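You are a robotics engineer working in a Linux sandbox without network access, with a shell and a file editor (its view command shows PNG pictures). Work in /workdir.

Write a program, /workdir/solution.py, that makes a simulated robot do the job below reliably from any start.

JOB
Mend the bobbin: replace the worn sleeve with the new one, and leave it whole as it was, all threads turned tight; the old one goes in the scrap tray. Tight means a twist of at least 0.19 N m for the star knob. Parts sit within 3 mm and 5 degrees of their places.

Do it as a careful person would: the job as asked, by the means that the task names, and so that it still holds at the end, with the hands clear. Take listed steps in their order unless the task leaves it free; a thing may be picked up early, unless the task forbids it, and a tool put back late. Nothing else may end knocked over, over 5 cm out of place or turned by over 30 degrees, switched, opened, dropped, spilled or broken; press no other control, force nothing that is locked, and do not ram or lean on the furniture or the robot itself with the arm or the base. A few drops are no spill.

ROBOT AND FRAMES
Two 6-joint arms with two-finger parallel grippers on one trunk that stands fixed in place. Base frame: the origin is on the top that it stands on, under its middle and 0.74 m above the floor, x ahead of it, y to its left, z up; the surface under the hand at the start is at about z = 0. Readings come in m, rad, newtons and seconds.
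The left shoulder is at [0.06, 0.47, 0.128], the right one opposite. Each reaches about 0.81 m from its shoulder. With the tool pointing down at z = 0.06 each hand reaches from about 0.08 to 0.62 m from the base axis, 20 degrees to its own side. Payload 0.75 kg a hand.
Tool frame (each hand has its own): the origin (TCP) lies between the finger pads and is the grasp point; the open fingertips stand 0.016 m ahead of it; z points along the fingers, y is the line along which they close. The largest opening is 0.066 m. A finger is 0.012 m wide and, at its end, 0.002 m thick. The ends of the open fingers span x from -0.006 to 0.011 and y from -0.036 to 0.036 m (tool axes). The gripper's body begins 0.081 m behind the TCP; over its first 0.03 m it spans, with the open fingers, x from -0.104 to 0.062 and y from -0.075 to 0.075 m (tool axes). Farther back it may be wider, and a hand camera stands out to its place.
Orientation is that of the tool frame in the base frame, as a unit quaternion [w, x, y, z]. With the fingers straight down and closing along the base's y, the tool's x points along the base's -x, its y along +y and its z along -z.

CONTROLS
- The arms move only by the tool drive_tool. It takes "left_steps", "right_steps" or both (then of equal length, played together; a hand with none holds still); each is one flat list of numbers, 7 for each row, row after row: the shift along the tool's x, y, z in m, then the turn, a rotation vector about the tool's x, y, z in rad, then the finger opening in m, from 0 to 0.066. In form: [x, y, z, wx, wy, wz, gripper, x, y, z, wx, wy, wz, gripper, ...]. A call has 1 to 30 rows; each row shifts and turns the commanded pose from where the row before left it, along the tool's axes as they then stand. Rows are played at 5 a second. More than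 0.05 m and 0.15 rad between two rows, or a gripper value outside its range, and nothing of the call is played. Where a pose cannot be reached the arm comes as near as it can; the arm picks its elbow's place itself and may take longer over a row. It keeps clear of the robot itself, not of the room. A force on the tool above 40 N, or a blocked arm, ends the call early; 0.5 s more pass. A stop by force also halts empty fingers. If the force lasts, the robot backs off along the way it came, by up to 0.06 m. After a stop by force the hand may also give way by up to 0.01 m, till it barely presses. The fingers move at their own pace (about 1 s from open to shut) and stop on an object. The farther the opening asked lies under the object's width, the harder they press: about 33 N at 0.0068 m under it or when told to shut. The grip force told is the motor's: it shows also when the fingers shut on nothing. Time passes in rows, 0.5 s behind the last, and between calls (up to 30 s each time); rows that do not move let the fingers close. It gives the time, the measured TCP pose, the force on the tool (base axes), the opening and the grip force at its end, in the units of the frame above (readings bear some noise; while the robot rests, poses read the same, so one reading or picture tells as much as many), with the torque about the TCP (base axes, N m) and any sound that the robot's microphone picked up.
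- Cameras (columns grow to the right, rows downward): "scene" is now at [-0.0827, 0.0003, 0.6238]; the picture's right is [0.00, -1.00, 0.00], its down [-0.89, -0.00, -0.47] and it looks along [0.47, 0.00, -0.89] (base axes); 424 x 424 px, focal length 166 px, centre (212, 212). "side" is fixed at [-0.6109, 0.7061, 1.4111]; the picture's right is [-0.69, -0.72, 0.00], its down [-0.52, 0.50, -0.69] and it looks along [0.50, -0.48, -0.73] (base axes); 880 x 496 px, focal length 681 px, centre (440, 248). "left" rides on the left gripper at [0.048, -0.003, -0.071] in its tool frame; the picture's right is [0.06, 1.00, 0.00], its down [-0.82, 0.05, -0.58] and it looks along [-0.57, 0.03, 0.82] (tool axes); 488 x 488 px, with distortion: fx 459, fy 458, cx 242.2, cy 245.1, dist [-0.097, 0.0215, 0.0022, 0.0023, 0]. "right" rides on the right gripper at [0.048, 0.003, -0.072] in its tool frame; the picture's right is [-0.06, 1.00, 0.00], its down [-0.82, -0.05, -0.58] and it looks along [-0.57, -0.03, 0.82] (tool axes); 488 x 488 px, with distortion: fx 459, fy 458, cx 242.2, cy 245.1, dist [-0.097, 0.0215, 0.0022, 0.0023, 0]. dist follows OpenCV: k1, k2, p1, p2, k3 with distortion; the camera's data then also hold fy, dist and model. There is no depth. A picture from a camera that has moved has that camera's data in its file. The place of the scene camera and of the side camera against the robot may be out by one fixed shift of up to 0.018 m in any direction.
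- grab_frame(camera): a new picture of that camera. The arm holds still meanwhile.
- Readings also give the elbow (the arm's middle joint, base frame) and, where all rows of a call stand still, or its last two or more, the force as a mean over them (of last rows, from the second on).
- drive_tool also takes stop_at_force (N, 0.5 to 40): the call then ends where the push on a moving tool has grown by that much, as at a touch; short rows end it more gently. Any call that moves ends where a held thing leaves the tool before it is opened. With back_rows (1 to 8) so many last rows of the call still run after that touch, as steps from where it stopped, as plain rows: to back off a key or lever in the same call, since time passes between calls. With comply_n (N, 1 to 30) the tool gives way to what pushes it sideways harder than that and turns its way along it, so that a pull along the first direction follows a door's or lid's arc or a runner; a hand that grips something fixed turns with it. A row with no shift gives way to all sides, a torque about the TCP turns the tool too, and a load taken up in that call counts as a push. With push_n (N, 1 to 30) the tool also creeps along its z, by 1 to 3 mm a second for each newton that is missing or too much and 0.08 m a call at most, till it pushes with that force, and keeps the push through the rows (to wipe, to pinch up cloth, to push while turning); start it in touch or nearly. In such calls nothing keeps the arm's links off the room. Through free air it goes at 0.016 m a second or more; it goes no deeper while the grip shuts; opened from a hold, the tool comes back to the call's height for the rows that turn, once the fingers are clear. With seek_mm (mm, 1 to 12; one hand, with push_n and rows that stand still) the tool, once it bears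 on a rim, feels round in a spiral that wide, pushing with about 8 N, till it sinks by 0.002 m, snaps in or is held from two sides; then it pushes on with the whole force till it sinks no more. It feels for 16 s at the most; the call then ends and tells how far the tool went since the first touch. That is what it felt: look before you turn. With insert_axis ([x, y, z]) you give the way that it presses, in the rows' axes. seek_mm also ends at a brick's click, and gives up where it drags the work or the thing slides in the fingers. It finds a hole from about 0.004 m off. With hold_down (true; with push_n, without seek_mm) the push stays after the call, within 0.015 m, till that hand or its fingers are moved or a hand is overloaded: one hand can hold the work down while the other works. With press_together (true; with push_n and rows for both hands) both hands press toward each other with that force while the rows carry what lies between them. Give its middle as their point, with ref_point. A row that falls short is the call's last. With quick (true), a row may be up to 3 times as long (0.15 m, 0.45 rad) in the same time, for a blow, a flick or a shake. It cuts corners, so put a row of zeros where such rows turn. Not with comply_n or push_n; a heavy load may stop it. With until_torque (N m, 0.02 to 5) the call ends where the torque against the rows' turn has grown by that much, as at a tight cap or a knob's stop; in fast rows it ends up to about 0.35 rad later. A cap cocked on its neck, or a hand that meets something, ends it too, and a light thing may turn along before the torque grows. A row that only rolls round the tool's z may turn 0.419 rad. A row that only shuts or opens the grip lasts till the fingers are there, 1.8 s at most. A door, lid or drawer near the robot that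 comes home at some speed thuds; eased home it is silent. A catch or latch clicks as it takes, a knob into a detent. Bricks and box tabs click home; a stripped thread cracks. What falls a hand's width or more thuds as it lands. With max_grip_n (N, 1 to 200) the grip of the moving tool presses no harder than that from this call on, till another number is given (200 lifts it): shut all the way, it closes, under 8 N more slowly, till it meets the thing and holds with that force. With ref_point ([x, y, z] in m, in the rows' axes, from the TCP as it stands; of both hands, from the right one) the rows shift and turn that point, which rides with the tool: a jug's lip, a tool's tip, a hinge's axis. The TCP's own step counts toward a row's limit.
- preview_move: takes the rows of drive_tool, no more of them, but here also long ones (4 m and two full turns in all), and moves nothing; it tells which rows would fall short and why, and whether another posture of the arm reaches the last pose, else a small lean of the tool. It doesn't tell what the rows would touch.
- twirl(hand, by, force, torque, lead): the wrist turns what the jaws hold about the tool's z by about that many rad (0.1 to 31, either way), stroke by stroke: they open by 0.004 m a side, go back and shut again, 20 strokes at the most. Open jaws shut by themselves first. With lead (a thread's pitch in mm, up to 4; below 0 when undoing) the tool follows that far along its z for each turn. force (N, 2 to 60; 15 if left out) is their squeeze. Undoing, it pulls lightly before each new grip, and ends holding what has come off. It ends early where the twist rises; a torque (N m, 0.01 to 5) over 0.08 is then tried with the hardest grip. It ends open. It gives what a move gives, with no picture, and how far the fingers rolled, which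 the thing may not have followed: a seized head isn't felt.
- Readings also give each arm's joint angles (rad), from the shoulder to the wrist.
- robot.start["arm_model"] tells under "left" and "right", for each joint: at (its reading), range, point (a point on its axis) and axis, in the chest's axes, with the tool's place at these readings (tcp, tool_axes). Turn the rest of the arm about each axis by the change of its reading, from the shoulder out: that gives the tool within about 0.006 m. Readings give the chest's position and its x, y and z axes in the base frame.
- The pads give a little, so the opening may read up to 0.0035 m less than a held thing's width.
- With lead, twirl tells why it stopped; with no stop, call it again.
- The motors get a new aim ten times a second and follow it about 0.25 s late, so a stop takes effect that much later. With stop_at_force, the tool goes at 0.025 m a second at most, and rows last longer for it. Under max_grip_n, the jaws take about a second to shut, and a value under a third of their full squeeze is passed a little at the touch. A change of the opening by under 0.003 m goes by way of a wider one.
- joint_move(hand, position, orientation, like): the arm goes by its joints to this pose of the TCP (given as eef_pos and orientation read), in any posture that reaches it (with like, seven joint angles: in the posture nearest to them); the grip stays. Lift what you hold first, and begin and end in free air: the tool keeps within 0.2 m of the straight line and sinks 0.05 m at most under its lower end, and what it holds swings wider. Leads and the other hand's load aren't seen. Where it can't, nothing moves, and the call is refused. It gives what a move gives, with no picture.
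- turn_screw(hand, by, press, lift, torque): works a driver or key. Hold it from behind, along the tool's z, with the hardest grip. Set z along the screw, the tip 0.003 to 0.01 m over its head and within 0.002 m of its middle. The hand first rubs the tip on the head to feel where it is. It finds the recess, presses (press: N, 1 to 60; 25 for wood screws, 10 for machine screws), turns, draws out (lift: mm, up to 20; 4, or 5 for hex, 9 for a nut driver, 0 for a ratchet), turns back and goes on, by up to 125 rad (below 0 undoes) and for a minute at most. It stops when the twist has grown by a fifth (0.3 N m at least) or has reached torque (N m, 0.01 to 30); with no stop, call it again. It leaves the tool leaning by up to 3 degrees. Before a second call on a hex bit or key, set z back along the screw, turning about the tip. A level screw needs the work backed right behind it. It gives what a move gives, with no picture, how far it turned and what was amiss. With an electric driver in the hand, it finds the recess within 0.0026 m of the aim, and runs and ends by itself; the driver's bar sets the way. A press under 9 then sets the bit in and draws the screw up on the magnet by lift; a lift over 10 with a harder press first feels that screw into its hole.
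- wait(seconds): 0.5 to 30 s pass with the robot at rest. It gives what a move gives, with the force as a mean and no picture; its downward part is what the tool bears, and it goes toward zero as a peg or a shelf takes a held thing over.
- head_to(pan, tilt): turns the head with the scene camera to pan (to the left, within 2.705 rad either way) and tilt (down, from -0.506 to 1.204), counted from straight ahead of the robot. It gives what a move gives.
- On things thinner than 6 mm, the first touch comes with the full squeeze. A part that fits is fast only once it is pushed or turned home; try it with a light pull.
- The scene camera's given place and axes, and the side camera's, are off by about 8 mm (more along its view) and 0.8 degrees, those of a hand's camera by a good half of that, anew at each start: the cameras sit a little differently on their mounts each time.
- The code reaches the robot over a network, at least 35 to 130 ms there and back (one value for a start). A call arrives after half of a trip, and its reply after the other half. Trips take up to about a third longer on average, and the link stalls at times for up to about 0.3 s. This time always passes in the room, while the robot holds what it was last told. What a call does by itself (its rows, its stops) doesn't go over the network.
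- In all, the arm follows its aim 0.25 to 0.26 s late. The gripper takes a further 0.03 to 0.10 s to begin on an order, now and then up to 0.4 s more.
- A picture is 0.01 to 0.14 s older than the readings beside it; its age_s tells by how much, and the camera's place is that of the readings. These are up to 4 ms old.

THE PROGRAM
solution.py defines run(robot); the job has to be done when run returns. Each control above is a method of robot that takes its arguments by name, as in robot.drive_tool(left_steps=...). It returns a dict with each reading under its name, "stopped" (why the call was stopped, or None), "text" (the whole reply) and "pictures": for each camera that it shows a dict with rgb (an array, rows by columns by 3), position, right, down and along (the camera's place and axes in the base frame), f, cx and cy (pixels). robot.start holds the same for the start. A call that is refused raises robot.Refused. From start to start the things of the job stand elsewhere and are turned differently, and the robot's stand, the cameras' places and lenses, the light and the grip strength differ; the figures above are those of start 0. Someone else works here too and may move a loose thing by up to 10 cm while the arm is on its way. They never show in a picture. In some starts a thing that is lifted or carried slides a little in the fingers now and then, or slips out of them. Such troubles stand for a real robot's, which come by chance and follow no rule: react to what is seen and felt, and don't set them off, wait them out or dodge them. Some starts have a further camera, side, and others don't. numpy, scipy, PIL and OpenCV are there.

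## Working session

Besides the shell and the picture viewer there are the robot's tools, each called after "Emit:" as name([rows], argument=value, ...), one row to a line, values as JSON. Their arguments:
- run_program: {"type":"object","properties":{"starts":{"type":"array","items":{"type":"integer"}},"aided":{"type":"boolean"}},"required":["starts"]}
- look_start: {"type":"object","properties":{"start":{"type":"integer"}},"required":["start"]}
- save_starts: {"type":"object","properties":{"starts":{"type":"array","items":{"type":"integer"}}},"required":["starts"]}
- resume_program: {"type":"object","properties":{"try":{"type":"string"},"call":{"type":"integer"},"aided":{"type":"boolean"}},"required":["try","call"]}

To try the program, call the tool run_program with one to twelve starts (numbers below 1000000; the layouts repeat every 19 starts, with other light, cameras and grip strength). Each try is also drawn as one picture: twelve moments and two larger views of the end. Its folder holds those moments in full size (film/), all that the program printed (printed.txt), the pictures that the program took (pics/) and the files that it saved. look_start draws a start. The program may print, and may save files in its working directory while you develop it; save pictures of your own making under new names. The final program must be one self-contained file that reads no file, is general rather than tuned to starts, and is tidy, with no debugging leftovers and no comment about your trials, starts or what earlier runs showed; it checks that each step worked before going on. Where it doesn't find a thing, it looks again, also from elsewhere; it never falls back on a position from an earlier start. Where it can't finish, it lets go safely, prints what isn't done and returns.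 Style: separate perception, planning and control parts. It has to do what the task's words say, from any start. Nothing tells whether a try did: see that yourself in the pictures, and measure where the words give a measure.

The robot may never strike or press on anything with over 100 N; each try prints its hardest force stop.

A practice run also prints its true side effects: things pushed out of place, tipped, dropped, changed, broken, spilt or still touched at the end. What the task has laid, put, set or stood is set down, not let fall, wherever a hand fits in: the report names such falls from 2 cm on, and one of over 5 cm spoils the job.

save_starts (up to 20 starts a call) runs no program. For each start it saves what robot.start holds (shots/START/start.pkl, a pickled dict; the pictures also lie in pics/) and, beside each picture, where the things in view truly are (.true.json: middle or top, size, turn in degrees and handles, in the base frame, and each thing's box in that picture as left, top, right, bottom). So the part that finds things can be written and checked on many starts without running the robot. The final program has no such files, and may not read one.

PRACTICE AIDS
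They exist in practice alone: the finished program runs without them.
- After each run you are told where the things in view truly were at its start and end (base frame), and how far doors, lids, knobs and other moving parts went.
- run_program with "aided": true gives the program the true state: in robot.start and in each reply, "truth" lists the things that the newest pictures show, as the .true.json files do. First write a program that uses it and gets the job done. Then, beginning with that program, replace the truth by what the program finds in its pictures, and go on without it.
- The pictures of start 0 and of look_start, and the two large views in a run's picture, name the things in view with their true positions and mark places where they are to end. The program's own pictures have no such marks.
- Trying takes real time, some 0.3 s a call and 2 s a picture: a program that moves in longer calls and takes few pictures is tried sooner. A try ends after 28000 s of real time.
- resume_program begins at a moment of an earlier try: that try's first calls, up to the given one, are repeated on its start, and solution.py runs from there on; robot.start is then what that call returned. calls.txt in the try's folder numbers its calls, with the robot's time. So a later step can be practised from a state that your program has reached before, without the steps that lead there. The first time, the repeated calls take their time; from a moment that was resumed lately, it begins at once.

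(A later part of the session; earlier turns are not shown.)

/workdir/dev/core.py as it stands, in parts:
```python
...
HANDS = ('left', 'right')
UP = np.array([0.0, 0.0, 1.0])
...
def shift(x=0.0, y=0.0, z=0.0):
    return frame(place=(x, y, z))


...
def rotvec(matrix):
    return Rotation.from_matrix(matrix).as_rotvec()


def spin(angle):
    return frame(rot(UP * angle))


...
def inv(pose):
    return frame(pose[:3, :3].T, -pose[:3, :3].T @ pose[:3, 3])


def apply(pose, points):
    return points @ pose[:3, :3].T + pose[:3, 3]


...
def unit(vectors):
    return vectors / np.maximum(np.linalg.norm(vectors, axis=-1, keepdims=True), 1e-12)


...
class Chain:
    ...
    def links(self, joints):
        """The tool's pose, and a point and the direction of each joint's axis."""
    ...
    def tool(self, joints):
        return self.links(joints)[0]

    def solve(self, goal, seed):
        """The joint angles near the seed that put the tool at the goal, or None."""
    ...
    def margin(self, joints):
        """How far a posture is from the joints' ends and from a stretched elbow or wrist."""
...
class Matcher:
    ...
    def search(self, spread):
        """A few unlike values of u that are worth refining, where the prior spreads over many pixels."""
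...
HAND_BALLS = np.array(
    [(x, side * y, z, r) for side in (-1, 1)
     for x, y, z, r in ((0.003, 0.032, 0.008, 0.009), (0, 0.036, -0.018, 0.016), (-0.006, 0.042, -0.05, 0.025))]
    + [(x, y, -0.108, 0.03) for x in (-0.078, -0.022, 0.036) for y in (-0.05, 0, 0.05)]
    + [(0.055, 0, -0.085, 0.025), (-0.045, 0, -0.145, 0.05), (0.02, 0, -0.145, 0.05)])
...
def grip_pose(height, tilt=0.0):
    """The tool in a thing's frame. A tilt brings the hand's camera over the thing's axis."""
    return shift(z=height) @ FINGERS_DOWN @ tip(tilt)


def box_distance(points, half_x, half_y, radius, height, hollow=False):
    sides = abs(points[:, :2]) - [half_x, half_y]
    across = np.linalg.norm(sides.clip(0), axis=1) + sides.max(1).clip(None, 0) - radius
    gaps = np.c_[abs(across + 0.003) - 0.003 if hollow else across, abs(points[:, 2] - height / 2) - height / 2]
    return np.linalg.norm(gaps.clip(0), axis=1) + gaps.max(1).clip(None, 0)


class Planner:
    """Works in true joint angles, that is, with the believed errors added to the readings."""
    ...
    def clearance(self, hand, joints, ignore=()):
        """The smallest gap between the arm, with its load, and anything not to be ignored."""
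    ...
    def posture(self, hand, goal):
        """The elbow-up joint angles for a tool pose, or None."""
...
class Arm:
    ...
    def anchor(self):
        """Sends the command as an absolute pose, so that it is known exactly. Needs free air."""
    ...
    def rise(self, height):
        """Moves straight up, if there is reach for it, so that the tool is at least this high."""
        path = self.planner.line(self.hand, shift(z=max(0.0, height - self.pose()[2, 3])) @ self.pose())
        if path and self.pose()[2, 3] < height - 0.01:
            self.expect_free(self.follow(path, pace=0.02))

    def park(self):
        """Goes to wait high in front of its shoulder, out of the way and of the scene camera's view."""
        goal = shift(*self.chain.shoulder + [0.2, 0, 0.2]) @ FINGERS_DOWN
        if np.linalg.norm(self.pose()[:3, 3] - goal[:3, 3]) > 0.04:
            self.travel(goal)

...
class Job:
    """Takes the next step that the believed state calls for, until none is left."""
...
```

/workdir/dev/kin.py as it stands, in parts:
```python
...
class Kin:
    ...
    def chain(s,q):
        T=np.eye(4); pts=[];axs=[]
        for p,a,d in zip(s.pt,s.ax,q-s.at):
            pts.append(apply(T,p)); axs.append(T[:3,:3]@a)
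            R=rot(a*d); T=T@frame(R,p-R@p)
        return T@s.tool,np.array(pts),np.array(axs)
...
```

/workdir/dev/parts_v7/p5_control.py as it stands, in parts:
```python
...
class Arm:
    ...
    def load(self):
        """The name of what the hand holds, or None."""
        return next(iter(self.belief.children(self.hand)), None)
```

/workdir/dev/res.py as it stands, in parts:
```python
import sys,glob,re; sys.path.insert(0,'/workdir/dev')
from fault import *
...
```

```bash
cd /workdir; awk '/^\[[0-9]+\]/{n=substr($1,2,length($1)-2)+0} n>=106 && n<=128' runs/041_start53/log.txt | grep -E "^\[|lead|>>|^-->" | cut -c1-210; echo ------; awk '/^\[[0-9]+\]/{n=substr($1,2,length($1)-2)+0} n>=378 && n<=388' runs/027_start23/log.txt | grep -E "^\[|lead|>>|^-->" | cut -c1-210;  echo ------; awk '/^\[[0-9]+\]/{n=substr($1,2,length($1)-2)+0} n>=338 && n<=346' runs/026_start24/log.txt | grep -E "^\[|lead|>>|^-->" | cut -c1-210
```

```text
[106] t=255.0 right rows 10 sum [37.7 75.  72.6] roll -0.04 g 0.066  -> [0.0583, -0.0649, 0.1924] j7 0.876 F [-1.8, -8.6, -1.9] T [-0.08, -0.07, 0.03] op 0.066 0.0 
      lead [1.0, -2.2, -19.1, 8.4, 1.4, 9.3] moved [1354.7, 850.9, -383.2, 408.3, -91.1, 867.7] sense [1, 1, -1, 1, -1, 1] bias [-5.0, -4.0, -6.0, 2.0, -3.0, -3.0]
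--> identify  knob [ 0.069 -0.07   0.   ]
--> stand_up knob
--> take right knob [-0.004 -0.     0.026]
--> park 
--> travel [ 0.063 -0.07   0.098]
[108] t=270.0 right rows 25 sum [-23.   -1.7  84.1] roll 0.46 g 0.066  -> [0.0512, -0.0668, 0.0992] j7 1.489 F [0.0, 9.3, 0.3] T [-0.27, 0.07, -0.02] op 0.066 0.0 
      lead [1.9, -31.6, 1.1, -3.3, -4.3, 8.4] moved [203.8, -149.7, 428.6, -401.9, -637.0, 611.4] sense [1, -1, 1, -1, -1, 1] bias [-1.0, -11.0, -14.0, 6.0, 4.0, 8.0]
[110] t=272.6 right rows 5 sum [-4.  -2.  33.8] roll -0.00 g 0.066  -> [0.0536, -0.0676, 0.0758] j7 1.491 F [-0.5, 0.6, 3.2] T [-0.22, 0.07, -0.02] op 0.066 0.1 
      lead [2.2, -4.6, 0.6, -0.1, -7.5, 1.3] moved [1.0, 19.4, 57.0, -11.9, -92.4, 2.0] sense [1, 1, 1, -1, -1, -1] bias [-0.0, -23.0, -4.0, -1.0, -1.0, 7.0]
[111] t=273.8 right rows 3 sum [1.2 0.3 3.5] roll -0.00 g 0.066  -> [0.0513, -0.067, 0.0716] j7 1.487 F [-0.6, -1.2, 1.8] T [-0.07, -0.04, 0.01] op 0.066 0.1 
      lead [-0.4, -4.7, -2.3, 0.2, -1.5, -1.9] moved [2.8, 9.1, 2.4, 7.0, -9.3, -1.0] sense [1, 1, 1, 1, -1, -1] bias [0.0, -14.0, -4.0, 2.0, -5.0, 3.0]
[113] t=276.0 right rows 3 sum [-4.7 -0.6  7.7] roll -0.00 g 0.066  -> [0.0541, -0.0671, 0.0641] j7 1.484 F [-0.2, 0.5, 4.1] T [-0.26, 0.07, 0.0] op 0.066 0.1 
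      lead [-3.4, -3.5, -2.3, -0.8, -1.4, -2.9] moved [-3.4, 12.4, 9.6, -6.6, -20.7, -3.4] sense [-1, 1, 1, -1, -1, -1] bias [-2.0, -14.0, -7.0, -2.0, 1.0, -0.0]
[114] t=276.8 right rows 6 sum [ 0.1 -0.7 36.6] roll 0.00 g 0.066  -> [0.0542, -0.0671, 0.0616] j7 1.484 F [0.1, 1.0, 3.0] T [-0.24, 0.06, -0.02] op 0.066 0.1 
      lead [1.9, 56.9, 36.5, 5.8, -97.2, -2.9] moved [-0.3, 2.7, 5.4, 0.5, -10.1, -1.1] sense [1, 1, 1, 1, -1, -1] bias [-1.0, -13.0, -7.0, 1.0, 2.0, -1.0]
[115] t=277.8 right rows 6 sum [-1.3 -9.5 33.1] roll 0.01 g 0.066  -> [0.054, -0.0746, 0.0481] j7 1.484 F [-1.1, 0.3, 3.4] T [-0.19, 0.05, -0.02] op 0.066 0.1 
      lead [3.3, 96.4, 55.4, 7.3, -154.3, -0.7] moved [-0.2, 20.8, 19.8, 1.1, -4.5, -2.1] sense [1, 1, 1, 1, -1, -1] bias [-0.0, 48.0, 31.0, 4.0, -60.0, -1.0]
[116] t=279.3 right rows 5 sum [ 0.6 -8.4  8.9] roll 0.01 g 0.066  -> [0.0535, -0.0836, 0.0382] j7 1.484 F [-0.2, -0.2, 3.1] T [-0.2, -0.04, 0.02] op 0.066 0.1 
      lead [4.3, 96.4, 53.6, 8.0, -157.4, -0.7] moved [0.5, 12.2, 20.6, 0.9, 3.1, 5.1] sense [1, 1, 1, 1, -1, 1] bias [1.0, 60.0, 50.0, 5.0, -60.0, 1.0]
[117] t=280.9 right rows 5 sum [ 0.4  4.6 -3.2] roll -0.01 g 0.066  -> [0.0532, -0.0841, 0.0385] j7 1.48 F [-0.7, -5.3, 0.8] T [-0.23, -0.04, 0.01] op 0.066 0.1 
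      lead [5.5, 97.0, 41.9, 6.6, -160.3, -1.5] moved [-0.2, -0.6, -0.0, 2.0, 2.9, -5.1] sense [1, 1, -1, 1, -1, -1] bias [2.0, 60.0, 49.0, 6.0, -60.0, -2.0]
[119] t=283.6 right rows 3 sum [0. 0. 0.] roll 0.00 g 0.0 {'max_grip_n': 25} -> [0.0535, -0.0833, 0.0387] j7 1.478 F [-1.1, -5.6, 0.2] T [-0.02, -0.03, -0.03] op 0.0397 24.0 
      lead [7.2, 95.1, 45.6, 4.5, -162.4, 1.2] moved [-2.3, 3.4, -5.1, 2.1, 1.4, -2.2] sense [1, 1, -1, 1, -1, -1] bias [4.0, 60.0, 47.0, 5.0, -60.0, -0.0]
[121] t=286.6 right rows 7 sum [  5.4 -14.3 -47.8] roll -0.01 g 0.0  -> [0.0524, -0.094, 0.0769] j7 1.484 F [-0.9, 2.3, -6.6] T [0.23, 0.02, 0.0] op 0.0397 24.4 
      lead [4.9, 48.1, 71.8, 10.0, -157.9, -6.4] moved [0.6, -46.7, -69.7, -3.4, 190.3, 5.1] sense [1, -1, -1, 1, 1, -1] bias [4.0, 60.0, 47.0, 5.0, -60.0, -0.0]
--> travel [ 0.099 -0.148  0.084]
[123] t=291.5 right rows 16 sum [-28.1 -73.4 -10.6] roll -0.30 g 0.0  -> [0.0901, -0.1584, 0.1001] j7 1.096 F [1.1, 8.6, -1.6] T [-0.19, 0.12, -0.04] op 0.0395 23.2 
      lead [3.8, 62.4, 93.0, 2.7, -183.2, 2.4] moved [-101.6, -219.8, 211.8, -37.4, 6.0, -389.2] sense [-1, -1, 1, -1, -1, -1] bias [3.0, 57.0, 60.0, 8.0, -60.0, -5.0]
--> touch_down right [ 0.126 -0.131  0.026]
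[125] t=294.7 right rows 8 sum [-0.6 -0.1 44.5] roll 0.01 g 0.0  -> [0.0903, -0.1638, 0.062] j7 1.103 F [0.5, 0.5, 2.0] T [-0.22, 0.15, -0.08] op 0.0395 23.5 
      lead [10.5, 106.9, 71.3, -1.1, -187.6, 15.0] moved [1.0, 49.7, 83.9, -4.0, -131.7, 9.2] sense [1, 1, 1, -1, -1, 1] bias [6.0, 60.0, 60.0, 5.0, -60.0, 4.0]
[126] t=296.3 right rows 5 sum [ 0.1  0.4 -0.5] roll 0.00 g 0.0  -> [0.0912, -0.164, 0.0612] j7 1.117 F [1.1, 1.5, 2.1] T [-0.22, 0.06, 0.0] op 0.0394 23.0 
      lead [11.4, 106.0, 69.5, 3.5, -184.3, 10.3] moved [1.9, 0.9, 1.8, -8.4, -3.3, 14.2] sense [1, 1, 1, -1, -1, 1] bias [9.0, 60.0, 60.0, 1.0, -60.0, 13.0]
[127] t=297.9 right rows 5 sum [ 1.2  1.  -0.5] roll -0.00 g 0.0  -> [0.0893, -0.1644, 0.0607] j7 1.117 F [-0.4, 1.5, 1.5] T [-0.24, 0.0, 0.02] op 0.0394 23.1 
      lead [10.1, 105.8, 67.6, 5.4, -183.8, 3.9] moved [2.1, 0.2, 1.9, 6.7, -0.5, -1.3] sense [1, 1, 1, 1, -1, -1] bias [9.0, 60.0, 60.0, 5.0, -60.0, 9.0]
[128] t=299.4 right rows 5 sum [-2.5 -0.8 -0.6] roll -0.00 g 0.0  -> [0.0906, -0.1643, 0.0606] j7 1.107 F [0.4, 1.3, 1.8] T [-0.25, 0.08, -0.02] op 0.0394 23.4 
      lead [9.1, 107.2, 65.7, -1.0, -179.7, 13.2] moved [-4.3, -1.4, 1.9, 0.2, -4.1, -12.7] sense [-1, 1, 1, -1, -1, -1] bias [8.0, 60.0, 60.0, 3.0, -60.0, 5.0]
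------
[378] t=821.8 right rows 3 sum [0. 0. 0.] roll 0.03 g 0.0  -> [0.1655, -0.0795, 0.1472] j7 -0.997 F [-2.1, -6.4, 2.4] T [0.32, -0.02, 0.37] op 0.0374 21.8 
      lead [-2.2, -5.6, -1.9, 6.0, -8.6, 34.9] moved [-0.2, 0.9, -1.2, 0.2, 2.2, 34.7] sense [-1, 1, 1, 1, -1, 1] bias [-0.0, -18.0, -8.0, 4.0, 1.0, -7.0]
[379] t=823.0 right rows 3 sum [0. 0. 0.] roll 0.03 g 0.0  -> [0.1655, -0.0795, 0.1472] j7 -0.97 F [0.9, -1.6, 7.2] T [-0.16, 0.08, 0.38] op 0.0374 22.6 
      lead [-2.2, -5.5, -2.0, 6.0, -8.5, 38.9] moved [0.0, -0.1, 0.1, -0.0, -0.1, 26.0] sense [-1, 1, 1, 1, -1, 1] bias [-0.0, -18.0, -8.0, 4.0, 1.0, -7.0]
[380] t=824.2 right rows 3 sum [0. 0. 0.] roll 0.03 g 0.0  -> [0.1654, -0.0795, 0.1472] j7 -0.951 F [-2.0, -8.3, 1.6] T [0.38, 0.01, 0.53] op 0.0374 23.1 
      lead [-2.5, -5.4, -2.2, 6.0, -8.4, 50.7] moved [0.3, -0.1, 0.2, -0.0, -0.1, 18.1] sense [-1, 1, 1, 1, -1, 1] bias [-0.0, -18.0, -8.0, 4.0, 1.0, -7.0]
--> release right -2.452431290141448
[381] t=826.3 right rows 3 sum [0. 0. 0.] roll 0.00 g 0.066 {'max_grip_n': 25} -> [0.1655, -0.0795, 0.1473] j7 -0.951 F [-0.9, -2.2, -1.3] T [0.12, -0.1, -0.01] op 0.0654 0.1 
      lead [-2.3, -5.4, -1.8, 6.0, -8.7, 51.0] moved [-0.2, 0.0, -0.4, 0.0, 0.3, -0.2] sense [-1, 1, 1, 1, -1, 1] bias [-0.0, -18.0, -8.0, 4.0, 1.0, -7.0]
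[383] t=830.4 right rows 8 sum [  0.2   1.  -52. ] roll -0.06 g 0.066  -> [0.1654, -0.0816, 0.1864] j7 -1.007 F [-0.4, 0.0, -5.1] T [0.23, 0.03, -0.02] op 0.0654 0.0 
      lead [-2.1, -22.7, -21.0, 6.6, 8.6, 51.9] moved [-0.2, -25.1, -98.6, -1.0, 123.1, -56.9] sense [-1, -1, -1, 1, 1, 1] bias [-0.0, -18.0, -8.0, 4.0, 1.0, -7.0]
--> park 
--> park 
--> travel [ 0.26  -0.47   0.328]
[385] t=838.5 right rows 30 sum [ 329.8 -188.1 -125.9] roll 1.89 g 0.066  -> [0.3081, -0.4081, 0.3161] j7 -0.185 F [6.8, 1.0, 5.2] T [0.05, -0.14, 0.02] op 0.0654 0.0 
[386] t=841.1 right rows 10 sum [ 44.1 -45.7 -16.1] roll 0.41 g 0.066  -> [0.2768, -0.4641, 0.3315] j7 0.002 F [5.6, 0.9, 3.8] T [0.05, -0.25, 0.07] op 0.0654 0.0 
      lead [-25.7, -68.2, 37.1, -3.4, 31.9, 35.3] moved [-1280.4, -564.7, 104.5, -1.0, 440.8, 1008.8] sense [-1, -1, 1, -1, 1, 1] bias [-0.0, -14.0, -16.0, 5.0, 6.0, 50.0]
------
[338] t=648.2 left rows 3 sum [0. 0. 0.] roll 0.03 g 0.0  -> [0.2168, 0.0756, 0.1436] j7 1.079 F [-1.4, 3.3, 1.0] T [-0.29, -0.06, 0.37] op 0.0375 23.6 
      lead [2.7, -4.5, -4.7, -4.0, -1.7, -41.8] moved [1.0, -0.5, 0.6, -2.2, -0.9, -34.6] sense [1, 1, 1, -1, -1, -1] bias [-0.0, -20.0, -6.0, -0.0, -0.0, -7.0]
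[339] t=649.4 left rows 3 sum [0. 0. 0.] roll 0.03 g 0.0  -> [0.2168, 0.0756, 0.1436] j7 1.066 F [-3.0, 5.1, 1.9] T [-0.27, -0.15, 0.51] op 0.0375 24.0 
      lead [2.7, -4.6, -4.6, -3.9, -1.7, -59.8] moved [0.1, 0.0, -0.0, -0.1, 0.0, -11.9] sense [1, 1, 1, -1, -1, -1] bias [-0.0, -20.0, -6.0, -0.0, -0.0, -7.0]
--> release left -2.4527954267390983
[340] t=651.4 left rows 3 sum [0. 0. 0.] roll 0.00 g 0.066 {'max_grip_n': 25} -> [0.2168, 0.0755, 0.1436] j7 1.068 F [-1.3, 1.7, -0.8] T [-0.13, -0.09, 0.0] op 0.0659 0.0 
      lead [2.6, -4.9, -4.2, -3.9, -1.8, -59.9] moved [0.1, 0.3, -0.4, -0.0, 0.1, 0.1] sense [1, 1, 1, -1, -1, -1] bias [-0.0, -20.0, -6.0, -0.0, -0.0, -7.0]
[342] t=655.0 left rows 8 sum [  0.5   0.6 -52.1] roll -0.05 g 0.066  -> [0.2164, 0.076, 0.1825] j7 1.122 F [0.9, -1.4, -4.4] T [-0.3, -0.01, -0.02] op 0.0659 0.0 
      lead [1.1, -22.0, -23.8, -1.8, 15.1, -62.6] moved [0.9, -24.5, -96.1, -0.6, 114.1, 54.8] sense [1, -1, -1, -1, 1, -1] bias [-0.0, -20.0, -6.0, -0.0, -0.0, -7.0]
--> park 
--> travel [0.26  0.47  0.328]
[344] t=662.7 left rows 30 sum [ -24.8  388.9 -133.3] roll -0.14 g 0.066  -> [0.245, 0.4578, 0.326] j7 0.133 F [4.2, -1.1, 4.3] T [-0.1, -0.28, 0.01] op 0.0659 0.0 
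[345] t=664.5 left rows 6 sum [16.4 16.5 -4.3] roll -0.01 g 0.066  -> [0.2262, 0.4765, 0.3321] j7 0.04 F [2.7, -0.2, 3.3] T [-0.06, -0.23, -0.06] op 0.0659 0.1 
      lead [39.9, 75.6, -63.2, -9.7, -17.2, -34.1] moved [-1242.0, -787.2, 306.8, 5.9, 480.3, -1081.7] sense [-1, -1, 1, -1, 1, -1] bias [-1.0, -13.0, -19.0, 0.0, 12.0, -60.0]
--> park 
```

```bash
cd /workdir; cat > solution.py <<'E'
def run(robot):
    s=robot.start
    print([k for k in s]); print(s['text']); print('stopped',s.get('stopped'))
    r=robot.preview_move(right_steps=[0,0,0.01,0,0,0,0.066]*3); print(r['text']); print([k for k in r])
    r=robot.drive_tool(right_steps=[0,0,0.01,0,0,0,0.066]*3+[0,0,0,0,0,0,0.066]*2); print(r['text']); print('stopped',r['stopped'],[k for k in r])
    r=robot.drive_tool(right_steps=[0,0,0,0,0,0,0.066]*2); print(r['text']); print('stopped',r['stopped'])
E
```

```text
(no output)
```

Emit:
resume_program(try="044_start112", call=227)

```text
start 112: the program ran to its end; ended at 540 s after 3 calls; force stops 0; side effects: none; picture: runs/046_start112/film.png
truly, at the start (base frame, m): new sleeve middle [0.138, -0.171, 0.044], turned -14.0 degrees; star knob middle [0.215, -0.03, 0.135], turned -90.0 degrees; worn sleeve middle [0.215, -0.03, 0.074], turned -90.0 degrees; drum scrap top [0.215, 0.2, 0.004], turned -87.0 degrees; leaflet middle [0.411, -0.323, 0.133], turned -87.0 degrees; scrap tray middle [0.215, 0.2, 0.018], turned -87.0 degrees; bobbin stand middle [0.215, -0.03, 0.067], turned -90.0 degrees
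truly, at the end (base frame, m): new sleeve middle [0.215, -0.029, 0.074], turned -83.0 degrees; star knob middle [0.094, -0.039, 0.016], turned 100.0 degrees; worn sleeve middle [0.221, 0.206, 0.048], turned -120.0 degrees; drum scrap top [0.215, 0.2, 0.004], turned -87.0 degrees; bobbin stand middle [0.216, -0.03, 0.067], turned -90.0 degrees; scrap tray middle [0.215, 0.2, 0.018], turned -87.0 degrees; leaflet middle [0.411, -0.323, 0.133], turned -87.0 degrees
the tool turned by [-0.105, 0.489, 0.14] rad about the base axes)
['stopped', 'text', 'right hand would fall short', 'pictures']
time_s: 539.1
left_eef_pos: [0.2637, 0.4695, 0.3336]
left_orientation: [0.024, -0.037, 0.999, -0.002]
left_force: [-0.1, -0.7, 0.9]
left_ft_torque: [0.0, 0.01, 0.01]
left_opening: 0.0654
left_grasp_force: 0.1
left_joint angles: [0.003, -0.476, 0.0, 1.667, 0.002, 1.904, 0.077]
left_elbow: [-0.0252, 0.4692, 0.4209]
right_eef_pos: [0.0898, -0.0324, 0.0439]
right_orientation: [-0.089, 0.628, 0.767, 0.1]
right_force: [0.0, 1.0, 3.5]
right_ft_torque: [-0.22, -0.03, 0.04]
right_opening: 0.066
right_grasp_force: 0.0
right_joint angles: [1.487, 0.265, 0.0, 1.89, 0.052, 0.721, 2.824]
right_elbow: [0.0722, -0.3374, 0.4015]
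right hand out of reach, approached as far as the arm can: row 1 (row 1: the arm would meet the robot's body; short by 0.01 m and 0.0 rad)
right joints allow a turn about the tool's z of: [0.0, -2.094]
chest position: [0.0003, 0.0002, 0.1282]
chest axes: [[1.0, 0.0, 0.0], [0.0, 1.0, 0.0], [0.0, 0.0, 1.0]]
head pan, tilt: [0.159, 1.201]
stopped None ['stopped', 'text', 'time_s', 'left_eef_pos', 'left_orientation', 'left_force', 'left_ft_torque', 'left_opening', 'left_grasp_force', 'left_joint angles', 'left_elbow', 'right_eef_pos', 'right_orientation', 'right_force', 'right_ft_torque', 'right_opening', 'right_grasp_force', 'right_joint angles', 'right_elbow', 'right hand out of reach, approached as far as the arm can', "right joints allow a turn about the tool's z of", 'chest position', 'chest axes', 'head pan, tilt', 'pictures']
time_s: 540.1
left_eef_pos: [0.2637, 0.4695, 0.3336]
left_orientation: [0.024, -0.037, 0.999, -0.002]
left_force: [0.8, -0.7, -0.1]
left_mean force: [-0.1, 0.16, -0.41]
left_ft_torque: [0.01, 0.05, 0.01]
left_opening: 0.0654
left_grasp_force: 0.1
left_joint angles: [0.003, -0.476, 0.0, 1.667, 0.002, 1.904, 0.077]
left_elbow: [-0.0252, 0.4692, 0.4209]
right_eef_pos: [0.0898, -0.0326, 0.0437]
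right_orientation: [-0.089, 0.628, 0.767, 0.099]
right_force: [0.2, 0.5, 3.7]
right_mean force: [0.04, 0.91, 3.46]
right_ft_torque: [-0.21, -0.04, 0.05]
right_opening: 0.066
right_grasp_force: 0.1
right_joint angles: [1.487, 0.265, 0.0, 1.892, 0.052, 0.721, 2.824]
right_elbow: [0.0739, -0.3325, 0.4042]
right joints allow a turn about the tool's z of: [0.0, -2.094]
chest position: [0.0003, 0.0002, 0.1282]
chest axes: [[1.0, 0.0, 0.0], [0.0, 1.0, 0.0], [0.0, 0.0, 1.0]]
head pan, tilt: [0.159, 1.201]
stopped None
```

```bash
cd /workdir; head -c 4200 runs/046_start112/printed.txt | grep -v -E "^(left_|right_(force|ft|open|grasp|elbow)|chest|head)"; python3 - <<'E'
import pickle,glob,numpy as np
s=pickle.load(open(sorted(glob.glob('/workdir/shots/*/start.pkl'))[0],'rb'))
print(s['arm_model']['right']['range'])
E
```

```text
['stopped', 'text', 'time_s', 'left_eef_pos', 'left_orientation', 'left_force', 'left_ft_torque', 'left_opening', 'left_grasp_force', 'left_joint angles', 'left_elbow', 'right_eef_pos', 'right_orientation', 'right_force', 'right_ft_torque', 'right_opening', 'right_grasp_force', 'right_joint angles', 'right_elbow', 'right hand out of reach, approached as far as the arm can', "right joints allow a turn about the tool's z of", 'chest position', 'chest axes', 'head pan, tilt', 'pictures', 'arm_model']
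time_s: 538.3
right_eef_pos: [0.0898, -0.0323, 0.0441]
right_orientation: [-0.089, 0.628, 0.767, 0.1]
right_joint angles: [1.487, 0.264, 0.0, 1.89, 0.052, 0.721, 2.824]
right hand out of reach, approached as far as the arm can: row 1 (row 1: the arm would meet the robot's body; short by 0.01 m and 0.0 rad)
right joints allow a turn about the tool's z of: [0.0, -2.094]
stopped None
right hand would fall short: row 1, 2, 3 (row 1: the arm would meet the robot's body; short by 0.01 m and 0.0 rad; no clear posture reaches the last pose from here; it does with the tool turned by [-0.105, 0.489, 0.14] rad about the base axes)
['stopped', 'text', 'right hand would fall short', 'pictures']
time_s: 539.1
right_eef_pos: [0.0898, -0.0324, 0.0439]
right_orientation: [-0.089, 0.628, 0.767, 0.1]
right_joint angles: [1.487, 0.265, 0.0, 1.89, 0.052, 0.721, 2.824]
right hand out of reach, approached as far as the arm can: row 1 (row 1: the arm would meet the robot's body; short by 0.01 m and 0.0 rad)
right joints allow a turn about the tool's z of: [0.0, -2.094]
stopped None ['stopped', 'text', 'time_s', 'left_eef_pos', 'left_orientation', 'left_force', 'left_ft_torque', 'left_opening', 'left_grasp_force', 'left_joint angles', 'left_elbow', 'right_eef_pos', 'right_orientation', 'right_force', 'right_ft_torque', 'right_opening', 'right_grasp_force', 'right_joint angles', 'right_elbow', 'right hand out of reach, approached as far as the arm can', "right joints allow a turn about the tool's z of", 'chest position', 'chest axes', 'head pan, tilt', 'pictures']
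time_s: 540.1
right_eef_pos: [0.0898, -0.0326, 0.0437]
right_orientation: [-0.089, 0.628, 0.767, 0.099]
right_mean force: [0.04, 0.91, 3.46]
right_joint angles: [1.487, 0.265, 0.0, 1.892, 0.052, 0.721, 2.824]
right joints allow a turn about the tool's z of: [0.0, -2.094]
stopped None
[[-3.05433, 3.05433], [-1.81514, 1.22173], [0.0, 0.0], [0.03491, 3.10669], [-3.05433, 3.05433], [-1.8326, 2.19911], [-3.05433, 3.05433]]
```

```bash
cd /workdir; cat > dev/body.py <<'E'
import sys,re,pickle; sys.path.insert(0,'/workdir/dev')
from core import *
def run(robot):
    job=Job(robot); rng=np.random.default_rng(int(abs(robot.start['right_eef_pos'][0])*1e4)); out=[]
    for a in job.arms.values(): a.rise(0.32); a.park(); a.anchor()
    pl=job.planner
    for hand in HANDS:
        arm=job.arms[hand]; ch=arm.chain; sg=1 if hand=='left' else -1
        n=0
        while n<260:
            centre=np.zeros(3) if n<190 else ch.shoulder*[1,1,0]
            ang=sg*rng.uniform(-0.7,1.9) if n<190 else -sg*rng.uniform(-0.5,1.7)
            ray=np.array([np.cos(ang),np.sin(ang),0])
            z=rng.choice([0.025,0.03,0.07,0.09,0.15,0.22]) if n<190 else rng.choice([0.025,0.07,0.15])
            R=spin(rng.uniform(0,6.28))@grip_pose(0,rng.choice([0,0,15,-15,31,31,45,60,75]))
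            r0=0.22 if n<190 else 0.30
            poses=[shift(*(centre+ray*r+UP*z))@R for r in r0-0.009*np.arange(21)]
            j=pl.posture(hand,poses[0])
            if j is None or ch.margin(j)<0.1 or pl.clearance(hand,j)<0.004: continue
            js=[j]
            for p in poses[1:]:
                k=ch.solve(p,js[-1])
                if k is None or ch.margin(k)<0.02: break
                js.append(k)
            if len(js)<8: continue
            up=ch.solve(shift(z=0.1)@poses[0],j)
            if up is None or ch.margin(up)<0: continue
            path=list(np.linspace(arm.command,up,9))+js
            T=[ch.tool(q) for q in path]
            rows=[]
            for a,b in zip(T,T[1:]):
                s=inv(a)@b; rows+=[*map(float,s[:3,3]),*map(float,rotvec(s[:3,:3])),0.066]
            try: r=robot.preview_move(**{hand+'_steps':rows})
            except robot.Refused as e: print('refused',e); n+=1; continue
            out.append((hand,n,path,r['text'])); n+=1
    pickle.dump((robot.start['arm_model'],robot.start['chest axes'],robot.start['chest position'],pl.mast,job.belief,out),open('body.pkl','wb'))
    print(len(out)); print(Counter(re.sub(r'-?\d+\.?\d*(, \d+)*','N',o[3])[:130] for o in out).most_common(12))
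E
cp dev/body.py solution.py
```

```text
(no output)
```

Emit:
run_program(starts=[0,1], aided=true)

```text
start 0: the program ran to its end; ended at 77 s after 527 calls; force stops 0; side effects: none; picture: runs/047_start0/film.png
truly, at the start (base frame, m): new sleeve middle [0.248, -0.271, 0.044], turned -35.0 degrees; star knob middle [0.215, -0.03, 0.135], turned -90.0 degrees; worn sleeve middle [0.215, -0.03, 0.074], turned -90.0 degrees; drum scrap top [0.215, 0.2, 0.004], turned -87.0 degrees; bobbin stand middle [0.215, -0.03, 0.067], turned -90.0 degrees; scrap tray middle [0.215, 0.2, 0.018], turned -87.0 degrees; leaflet middle [0.548, -0.406, 0.133], turned -87.0 degrees
truly, at the end (base frame, m): new sleeve middle [0.248, -0.271, 0.044], turned -35.0 degrees; star knob middle [0.215, -0.03, 0.135], turned -90.0 degrees; worn sleeve middle [0.215, -0.03, 0.074], turned -90.0 degrees; drum scrap top [0.215, 0.2, 0.004], turned -87.0 degrees; leaflet middle [0.548, -0.406, 0.133], turned -87.0 degrees; scrap tray middle [0.215, 0.2, 0.018], turned -87.0 degrees
520
[("right hand would fall short: row N (row N: the arm would meet the robot's body; short by N m and N rad; no clear posture reaches t", 208), ("left hand would fall short: row N (row N: the arm would meet the robot's body; short by N m and N rad; no clear posture reaches th", 206), ('every row is in reach', 105), ("right hand would fall short: row N (row N: the arm would meet the robot's body; short by N m and N rad; another posture of the arm", 1)]

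start 1: the program ran to its end; ended at 92 s after 526 calls; force stops 0; side effects: none; picture: runs/047_start1/film.png
truly, at the start (base frame, m): new sleeve middle [0.103, -0.019, 0.044], turned -13.0 degrees; star knob middle [0.265, 0.02, 0.135], turned -90.0 degrees; worn sleeve middle [0.265, 0.02, 0.074], turned -90.0 degrees; drum scrap top [0.265, 0.25, 0.004], turned -87.0 degrees; bobbin stand middle [0.265, 0.02, 0.067], turned -90.0 degrees; scrap tray middle [0.265, 0.25, 0.018], turned -87.0 degrees; leaflet middle [0.371, -0.333, 0.133], turned -90.0 degrees
truly, at the end (base frame, m): new sleeve middle [0.103, -0.019, 0.044], turned -13.0 degrees; star knob middle [0.265, 0.02, 0.135], turned -90.0 degrees; worn sleeve middle [0.265, 0.02, 0.074], turned -90.0 degrees; drum scrap top [0.265, 0.25, 0.004], turned -87.0 degrees; leaflet middle [0.371, -0.333, 0.133], turned -90.0 degrees; scrap tray middle [0.265, 0.25, 0.018], turned -87.0 degrees
520
[("left hand would fall short: row N (row N: the arm would meet the robot's body; short by N m and N rad; no clear posture reaches th", 207), ("right hand would fall short: row N (row N: the arm would meet the robot's body; short by N m and N rad; no clear posture reaches t", 204), ('every row is in reach', 107), ("left hand would fall short: row N (row N: the arm would meet the robot's body; short by N m and N rad; another posture of the arm ", 2)]
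```

```bash
cd /workdir; export OMP_NUM_THREADS=1 OPENBLAS_NUM_THREADS=1; cat > dev/body_an.py <<'E'
import sys,re,pickle; sys.path.insert(0,'/workdir/dev')
from core import *
np.set_printoptions(precision=1,suppress=True,linewidth=200)
D=[]
for run in ('047_start0','047_start1'):
    _,_,_,mast,b,out=pickle.load(open(f'/workdir/runs/{run}/body.pkl','rb'))
    pl=Planner(b)
    for hand,n,path,text in out:
        m=re.search(r'\(row (\d+):',text); k=int(m[1]) if m else None
        ch=b.chain[hand]
        if k is not None and k<10: continue
        good=path[k-1] if k else path[-1]; bad=path[k] if k else None
        D.append(dict(run=run,hand=hand,trunk=n<190,good=ch.tool(good),bad=None if bad is None else ch.tool(bad),cg=pl.clearance(hand,good,('table','other arm')),cb=None if bad is None else pl.clearance(hand,bad,('table','other arm')),sh=ch.shoulder,jg=good,jb=bad,mast=mast))
pickle.dump(D,open('/workdir/dev/body_d.pkl','wb'))
for trunk in (True,False):
    d=[x for x in D if x['trunk']==trunk and x['bad'] is not None]
    print('trunk',trunk,len(d),'clearance at first bad: pct',np.percentile([x['cb']*1e3 for x in d],[0,5,25,50,75,95,100]))
    for z in sorted({round(x['bad'][2,3],2) for x in d}):
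        e=[x['cb']*1e3 for x in d if round(x['bad'][2,3],2)==z]; print('  z',z,len(e),np.percentile(e,[0,25,50,75,100]))
    d.sort(key=lambda x:-x['cb'])
    for x in d[:14]:
        T=x['bad']; c=np.zeros(3) if trunk else x['sh']*[1,1,0]; loc=apply(inv(T),c+UP*T[2,3])
        print(x['hand'],round(x['cb']*1e3),T[:3,3]*1e3,'r',round(np.hypot(*(T[:3,3]-c)[:2])*1e3),'body dir in tool',unit(loc)*10,'up in tool',T[2,:3]*10)
E
python3 dev/body_an.py
```

```text
trunk True 630 clearance at first bad: pct [-57.2 -41.1 -24.8 -17.9  -9.8  -1.4  13.6]
  z 0.02 114 [-53.  -22.3 -13.6  -7.7   4.9]
  z 0.03 124 [-49.5 -25.  -17.9 -10.    3.8]
  z 0.07 123 [-56.4 -25.8 -21.6 -17.4   3.8]
  z 0.09 129 [-57.2 -22.9 -19.3 -13.8  -1.4]
  z 0.15 84 [-47.8 -29.8 -18.7  -6.9   9. ]
  z 0.22 56 [-40.5 -20.2 -10.9  -4.3  13.6]
right 14 [ 29.4 -50.  220. ] r 58 body dir in tool [  0.3 -10.    0.2] up in tool [ 5.2 -0.  -8.6]
right 11 [-14.8 -74.5 220. ] r 76 body dir in tool [-5.1  8.5  1.4] up in tool [-2.6  0.  -9.7]
right 11 [ 12.4 -65.8 220. ] r 67 body dir in tool [ 1.6 -9.7  1.6] up in tool [ 7.1  0.  -7.1]
right 11 [ 22.  -53.7 220. ] r 58 body dir in tool [ 1.3 -9.9  0.8] up in tool [ 5.2 -0.  -8.6]
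right 9 [ 73.6 -19.  150. ] r 76 body dir in tool [-9.8 -1.8  0. ] up in tool [  0.  -0. -10.]
right 9 [ 44.8 -49.9 220. ] r 67 body dir in tool [-0.6 -9.8 -2.1] up in tool [ 9.7  0.  -2.6]
right 5 [ 51.1 -56.3 220. ] r 76 body dir in tool [-1.8 -9.3 -3.1] up in tool [ 8.7  0.  -5. ]
left 5 [-5.8 93.8 25. ] r 94 body dir in tool [ 5.4 -8.3  1.5] up in tool [ 2.6 -0.  -9.7]
right 4 [ -2.2 -39.9 220. ] r 40 body dir in tool [ 2.2 -5.   8.4] up in tool [ 9.7  0.  -2.6]
left 4 [132.7 -41.4  70. ] r 139 body dir in tool [-9.7  0.1 -2.6] up in tool [ 2.6  0.  -9.7]
left 4 [65.7 67.2 30. ] r 94 body dir in tool [ 3.7 -9.   2.2] up in tool [ 5.2  0.  -8.6]
left 3 [86.2 37.4 25. ] r 94 body dir in tool [ 3.6 -9.1  2.1] up in tool [ 5.2  0.  -8.6]
right 3 [ 66.2 -53.3  30. ] r 85 body dir in tool [6.9 7.  1.8] up in tool [ 2.6 -0.  -9.7]
right 3 [ 39.9   3.  150. ] r 40 body dir in tool [ 1.  -9.2  3.8] up in tool [ 9.7 -0.  -2.6]
trunk False 198 clearance at first bad: pct [-61.8 -43.1 -15.1   1.8  13.2  28.6  33.6]
  z 0.02 92 [-47.2  -9.4   4.9  13.   28.2]
  z 0.07 96 [-61.8 -18.7   0.6  18.1  33.6]
  z 0.15 10 [-59.7 -21.6 -11.6  -5.9  10. ]
left 34 [191.4 385.8  70. ] r 156 body dir in tool [ 0.  10.   0.1] up in tool [ 8.7  0.  -5. ]
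right 32 [ 170.9 -373.9   70. ] r 147 body dir in tool [3.3 7.6 5.7] up in tool [ 8.7  0.  -5. ]
left 32 [180.7 515.6  70. ] r 129 body dir in tool [7.1 0.7 7.1] up in tool [ 7.1  0.  -7.1]
right 31 [ 199.1 -516.6   70. ] r 147 body dir in tool [ 3.  -8.   5.2] up in tool [ 8.7 -0.  -5. ]
right 31 [ 197.2 -417.9   70. ] r 147 body dir in tool [2.8 8.2 4.9] up in tool [ 8.7  0.  -5. ]
left 30 [172.  374.7  70. ] r 147 body dir in tool [6.7 6.3 4. ] up in tool [ 5.2  0.  -8.6]
left 30 [215.8 480.1  70. ] r 156 body dir in tool [ 0.7 -9.9  0.7] up in tool [ 7.1 -0.  -7.1]
right 29 [ 164.4 -366.8   70. ] r 147 body dir in tool [ 3.5 -8.7  3.5] up in tool [ 7.1 -0.  -7.1]
right 29 [ 175.7 -438.4   70. ] r 120 body dir in tool [ 7.1 -0.4  7.1] up in tool [ 7.1 -0.  -7.1]
left 29 [ 52.6 323.2  70. ] r 147 body dir in tool [2.6 9.3 2.6] up in tool [ 7.1  0.  -7.1]
left 29 [126.6 338.9  70. ] r 147 body dir in tool [ 2.4 -9.4  2.4] up in tool [ 7.1 -0.  -7.1]
left 28 [133.6 353.1  70. ] r 138 body dir in tool [7.4 5.  4.5] up in tool [ 5.2  0.  -8.6]
left 28 [ 50.5 278.3  25. ] r 192 body dir in tool [-2.  -9.7 -1.2] up in tool [ 5.2 -0.  -8.6]
left 28 [132.8 363.4  70. ] r 129 body dir in tool [ 6.3 -4.5  6.3] up in tool [ 7.1 -0.  -7.1]
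```

```bash
cd /workdir; export OMP_NUM_THREADS=1 OPENBLAS_NUM_THREADS=1; cat > dev/body_an2.py <<'E'
import sys,re,pickle; sys.path.insert(0,'/workdir/dev')
from core import *
np.set_printoptions(precision=1,suppress=True,linewidth=200)
D=pickle.load(open('/workdir/dev/body_d.pkl','rb'))
B={r:pickle.load(open(f'/workdir/runs/{r}/body.pkl','rb'))[4] for r in ('047_start0','047_start1')}
def seg(p,a,b):
    t=((p-a)@(b-a)/((b-a)@(b-a))).clip(0,1); return np.linalg.norm(p-a-t[:,None]*(b-a),axis=1)
rows=[]
for x in D:
    if x['trunk'] or x['bad'] is None: continue
    ch=B[x['run']].chain[x['hand']]; T,P,A=ch.links(x['jb']); pts=apply(T,HAND_BALLS[:,:3]); r=HAND_BALLS[:,3]
    du=seg(pts,P[1],P[2])-r
    foot=pts-ch.shoulder*[1,1,0]; d1=box_distance(foot,0,0,0.105,0.03)-r; d2=box_distance(foot,0,0,0.065,0.17)-r
    rows.append((x['cb']*1e3,du.min()*1e3,du.argmin(),d1.min()*1e3,d1.argmin(),d2.min()*1e3,d2.argmin(),*np.degrees(x['jb']),np.linalg.norm(P[4]-P[1])*1e3,T[2,3]*1e3))
rows=np.array(sorted(rows,reverse=True)); print('cb upper ball foot ball col ball joints wrist-dist z'); print(rows[::4].round().astype(int))
print(P*1e3)
E
python3 dev/body_an2.py
```

```text
cb upper ball foot ball col ball joints wrist-dist z
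[[  34   91   14   34    3   34    5  -15    3  145   35   85   21  238   70]
 [  31  122    3   31    3   42    3   51   10  135  -22   93  -14  287   70]
 [  29  107   15   29    0   41    0   14   -1  137    1   88    1  274   70]
 [  28  108   12   28    2   43   12  124   -9  151  -37   54  -46  207   25]
 [  27   93   15   27    3   27   15   78  -13  143    1   81    2  250   70]
 [  26   96   12   26    0   30   12  -13  -14  144   15   78   23  244   70]
 [  25   89   12   38    0   25   12  -18  -10  148   35   76   33  223   70]
 [  21   86   14   22    4   21   14   35  -20  153    0   47   71  199   25]
 [  20   91   12   20    1   26   12  -24  -19  153    0   47  -79  199   25]
 [  20   95   12   20    1   30   12   40  -19  153    0   47  -85  199   25]
 [  18   88   14   30    3   18   14   40  -18  148   26   72   40  225   70]
 [  16   98   14   16    5   35   14   81    0  150  -43   64  -28  211   25]
 [  14   84   12   31    0   14   12   63  -21  150   28   71   44  215   70]
 [  13   84    6   13    1   18    6   35  -16  152  -17   53  129  203   25]
 [  12  105   14   12    3   43   14   51   -3  145  -18   66  -22  240   25]
 [  12   82   12   12    1   17   12   96  -22  154    0   47  -79  191   25]
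 [  12   84   14   12    4   19   14   69  -22  154    0   47  -82  191   25]
 [  11   86   14   28    3   11   14   20  -32  151    0   61   82  211   70]
 [  10   85   12   10    0   20   12   -4  -15  151    9   58   24  210   25]
 [  10   85   14   28    3   10   14  -12  -32  151    0   61   80  211   70]
 [   8   83    9   30    0    8    9   93  -32  151    0   61  105  211   70]
 [   6   72    8   18    4    6    8  -39  -14  150   14   55 -140  214   25]
 [   5   97   12    5    6   31    9  111   -3  155  -51   59  -31  190   25]
 [   4   76   12    4    1   11   12   73  -24  156    0   48   82  184   25]
 [   2   74   15   24    0    2   15    9  -27  149    4   73   14  216   70]
 [   2   76    8   31    3    2    8  -16  -32  151    0   61  113  211   70]
 [   1   66   12   26    1    1   12   34  -25  159  -20   41   78  170   25]
 [   0   68    9   34    0    0    9  109  -28  155  -33   67  -57  188   70]
 [  -1   64   12   30    1   -1   12   25  -26  160   19   40  -68  165   25]
 [  -2   89   16   -2    6   19    6   49  -15  166  -99   51  -33  130   70]
 [  -4   80   11   -4    8   -4    8  147  -14  165  -76   63  -32  136   70]
 [  -5  117   15   -5    3   35    3  -15    8  139   10   77    8  264   25]
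 [  -6   59    9   31    6   -6    9  129  -24  160  -48   67  -47  165   70]
 [  -7   66   14   30    3   -7   14   31  -35  154  -17   60   90  194   70]
 [  -9   56    6   19    1   -9    6  -10  -22  154    0   47  126  191   25]
 [ -11   56   16   47    7  -11   16   33  -47  173  138   26   35   98  150]
 [ -13   53    8   17    4  -13    8   31  -14  150   -7   58  160  212   25]
 [ -15   52   15   12    1  -15   15    9  -31  160    0   50    6  161   25]
 [ -17   57   16   62    6  -17   16   21  -41  161  -11   29 -161  156   70]
 [ -19   54   12   36    0  -19   12   14  -40  156  -15   56   64  181   70]
 [ -20   45    8   12    4  -20    8   72  -24  156    0   48  128  184   25]
 [ -22   33    8   31    3  -22    8   50  -36  153    0   63 -152  198   70]
 [ -24   41    6   46    1  -24    6  -34  -36  160   36   60   75  166   70]
 [ -25   46   15   26    0  -25   15   19  -41  156    0   66    5  186   70]
 [ -26   41    6    4    1  -26    6   79  -17  153    9   57 -154  200   25]
 [ -31   35    6   23    1  -31    6   26  -26  157    0   48 -164  176   25]
 [ -35   30    6   62    6  -35    6  118  -42  162  -33   41 -114  154   70]
 [ -43   22    6   62    2  -43    6    3  -43  162   34   46  107  151   70]
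 [ -46   20    6   45    0  -46    6    6  -48  159   -6   54 -156  166   70]
 [ -60    6    8   76    7  -60    8  -51  -48  162   55   94   59  151  150]]
[[  59.7 -470.    80.1]
 [  59.7 -470.   128.1]
 [ -89.7 -531.5  387.9]
 [  78.5 -462.3  304.6]
 [ 162.6 -427.8  262.9]
 [ 168.4 -401.2  161.8]]
```

```bash
cd /workdir; cat dev/edit.py; cat dev/fault.py; cat dev/rnd.py
```

```text
def sub(p,a,b):
    p='/workdir/dev/parts/'+[f for f in __import__('os').listdir('/workdir/dev/parts') if f.startswith(p)][0]
    s=open(p).read(); assert s.count(a)==1,(p,s.count(a),a); open(p,'w').write(s.replace(a,b))
def between(p,a,z,b):
    p='/workdir/dev/parts/'+[f for f in __import__('os').listdir('/workdir/dev/parts') if f.startswith(p)][0]
    s=open(p).read(); assert s.count(a)==1,(p,s.count(a),a); i=s.index(a); j=s.index(z,i+1) if z else len(s); open(p,'w').write(s[:i]+b+s[j:])
"""Development only: makes a load fall, or the belief wrong, to try the recovery."""
from hook import *
import hook
def drop(name,nth=1,part=0.5,tilt=0,axis=(0,1,0),height=None,at=None):
    _travel=Arm.travel; count=[0]
    def travel(self,goal):
        if self.load()==name:
            count[0]+=1
            if count[0]==nth:
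                path=self.planner.route(self.hand,self.planner.posture(self.hand,goal))
                self.follow(path[:max(1,int(len(path)*part))])
                if tilt or height is not None or at is not None:
                    T=self.belief.pose(name); mid=apply(T,UP*MIDDLE[name])
                    new=mid.copy()
                    if height is not None: new[2]=height
                    if at is not None: new[:2]=at
                    G=shift(*new)@frame(rot(np.radians(tilt)*unit(np.array(axis,float))))@shift(*-mid)@self.pose()
                    self.slide(G)
                log('#### DROP',name,self.belief.pose(name)[:3,3])
                self.fingers(WIDE_OPEN); self.fingers(0,7)
                raise Trouble('forced drop')
        return _travel(self,goal)
    Arm.travel=travel
def misplace(job,name,dx,dy):
    job.belief.local[name]=shift(dx,dy)@job.belief.local[name]
import sys; sys.path.insert(0,'/workdir/dev')
from fault import *
import zlib
def run(robot):
    rng=np.random.default_rng(zlib.crc32(robot.start['pictures']['scene']['rgb'].tobytes()))
    name=['knob','knob','knob','worn','new','new'][rng.integers(6)]; nth=int(rng.integers(1,3)) if name=='knob' else 1; part=float(rng.uniform(0.02,1))
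    print('forced drop',name,nth,round(part,2))
    drop(name,nth,part,tilt=float(rng.uniform(0,20)),axis=(*rng.normal(size=2),0))
    finish(begin(robot))
```

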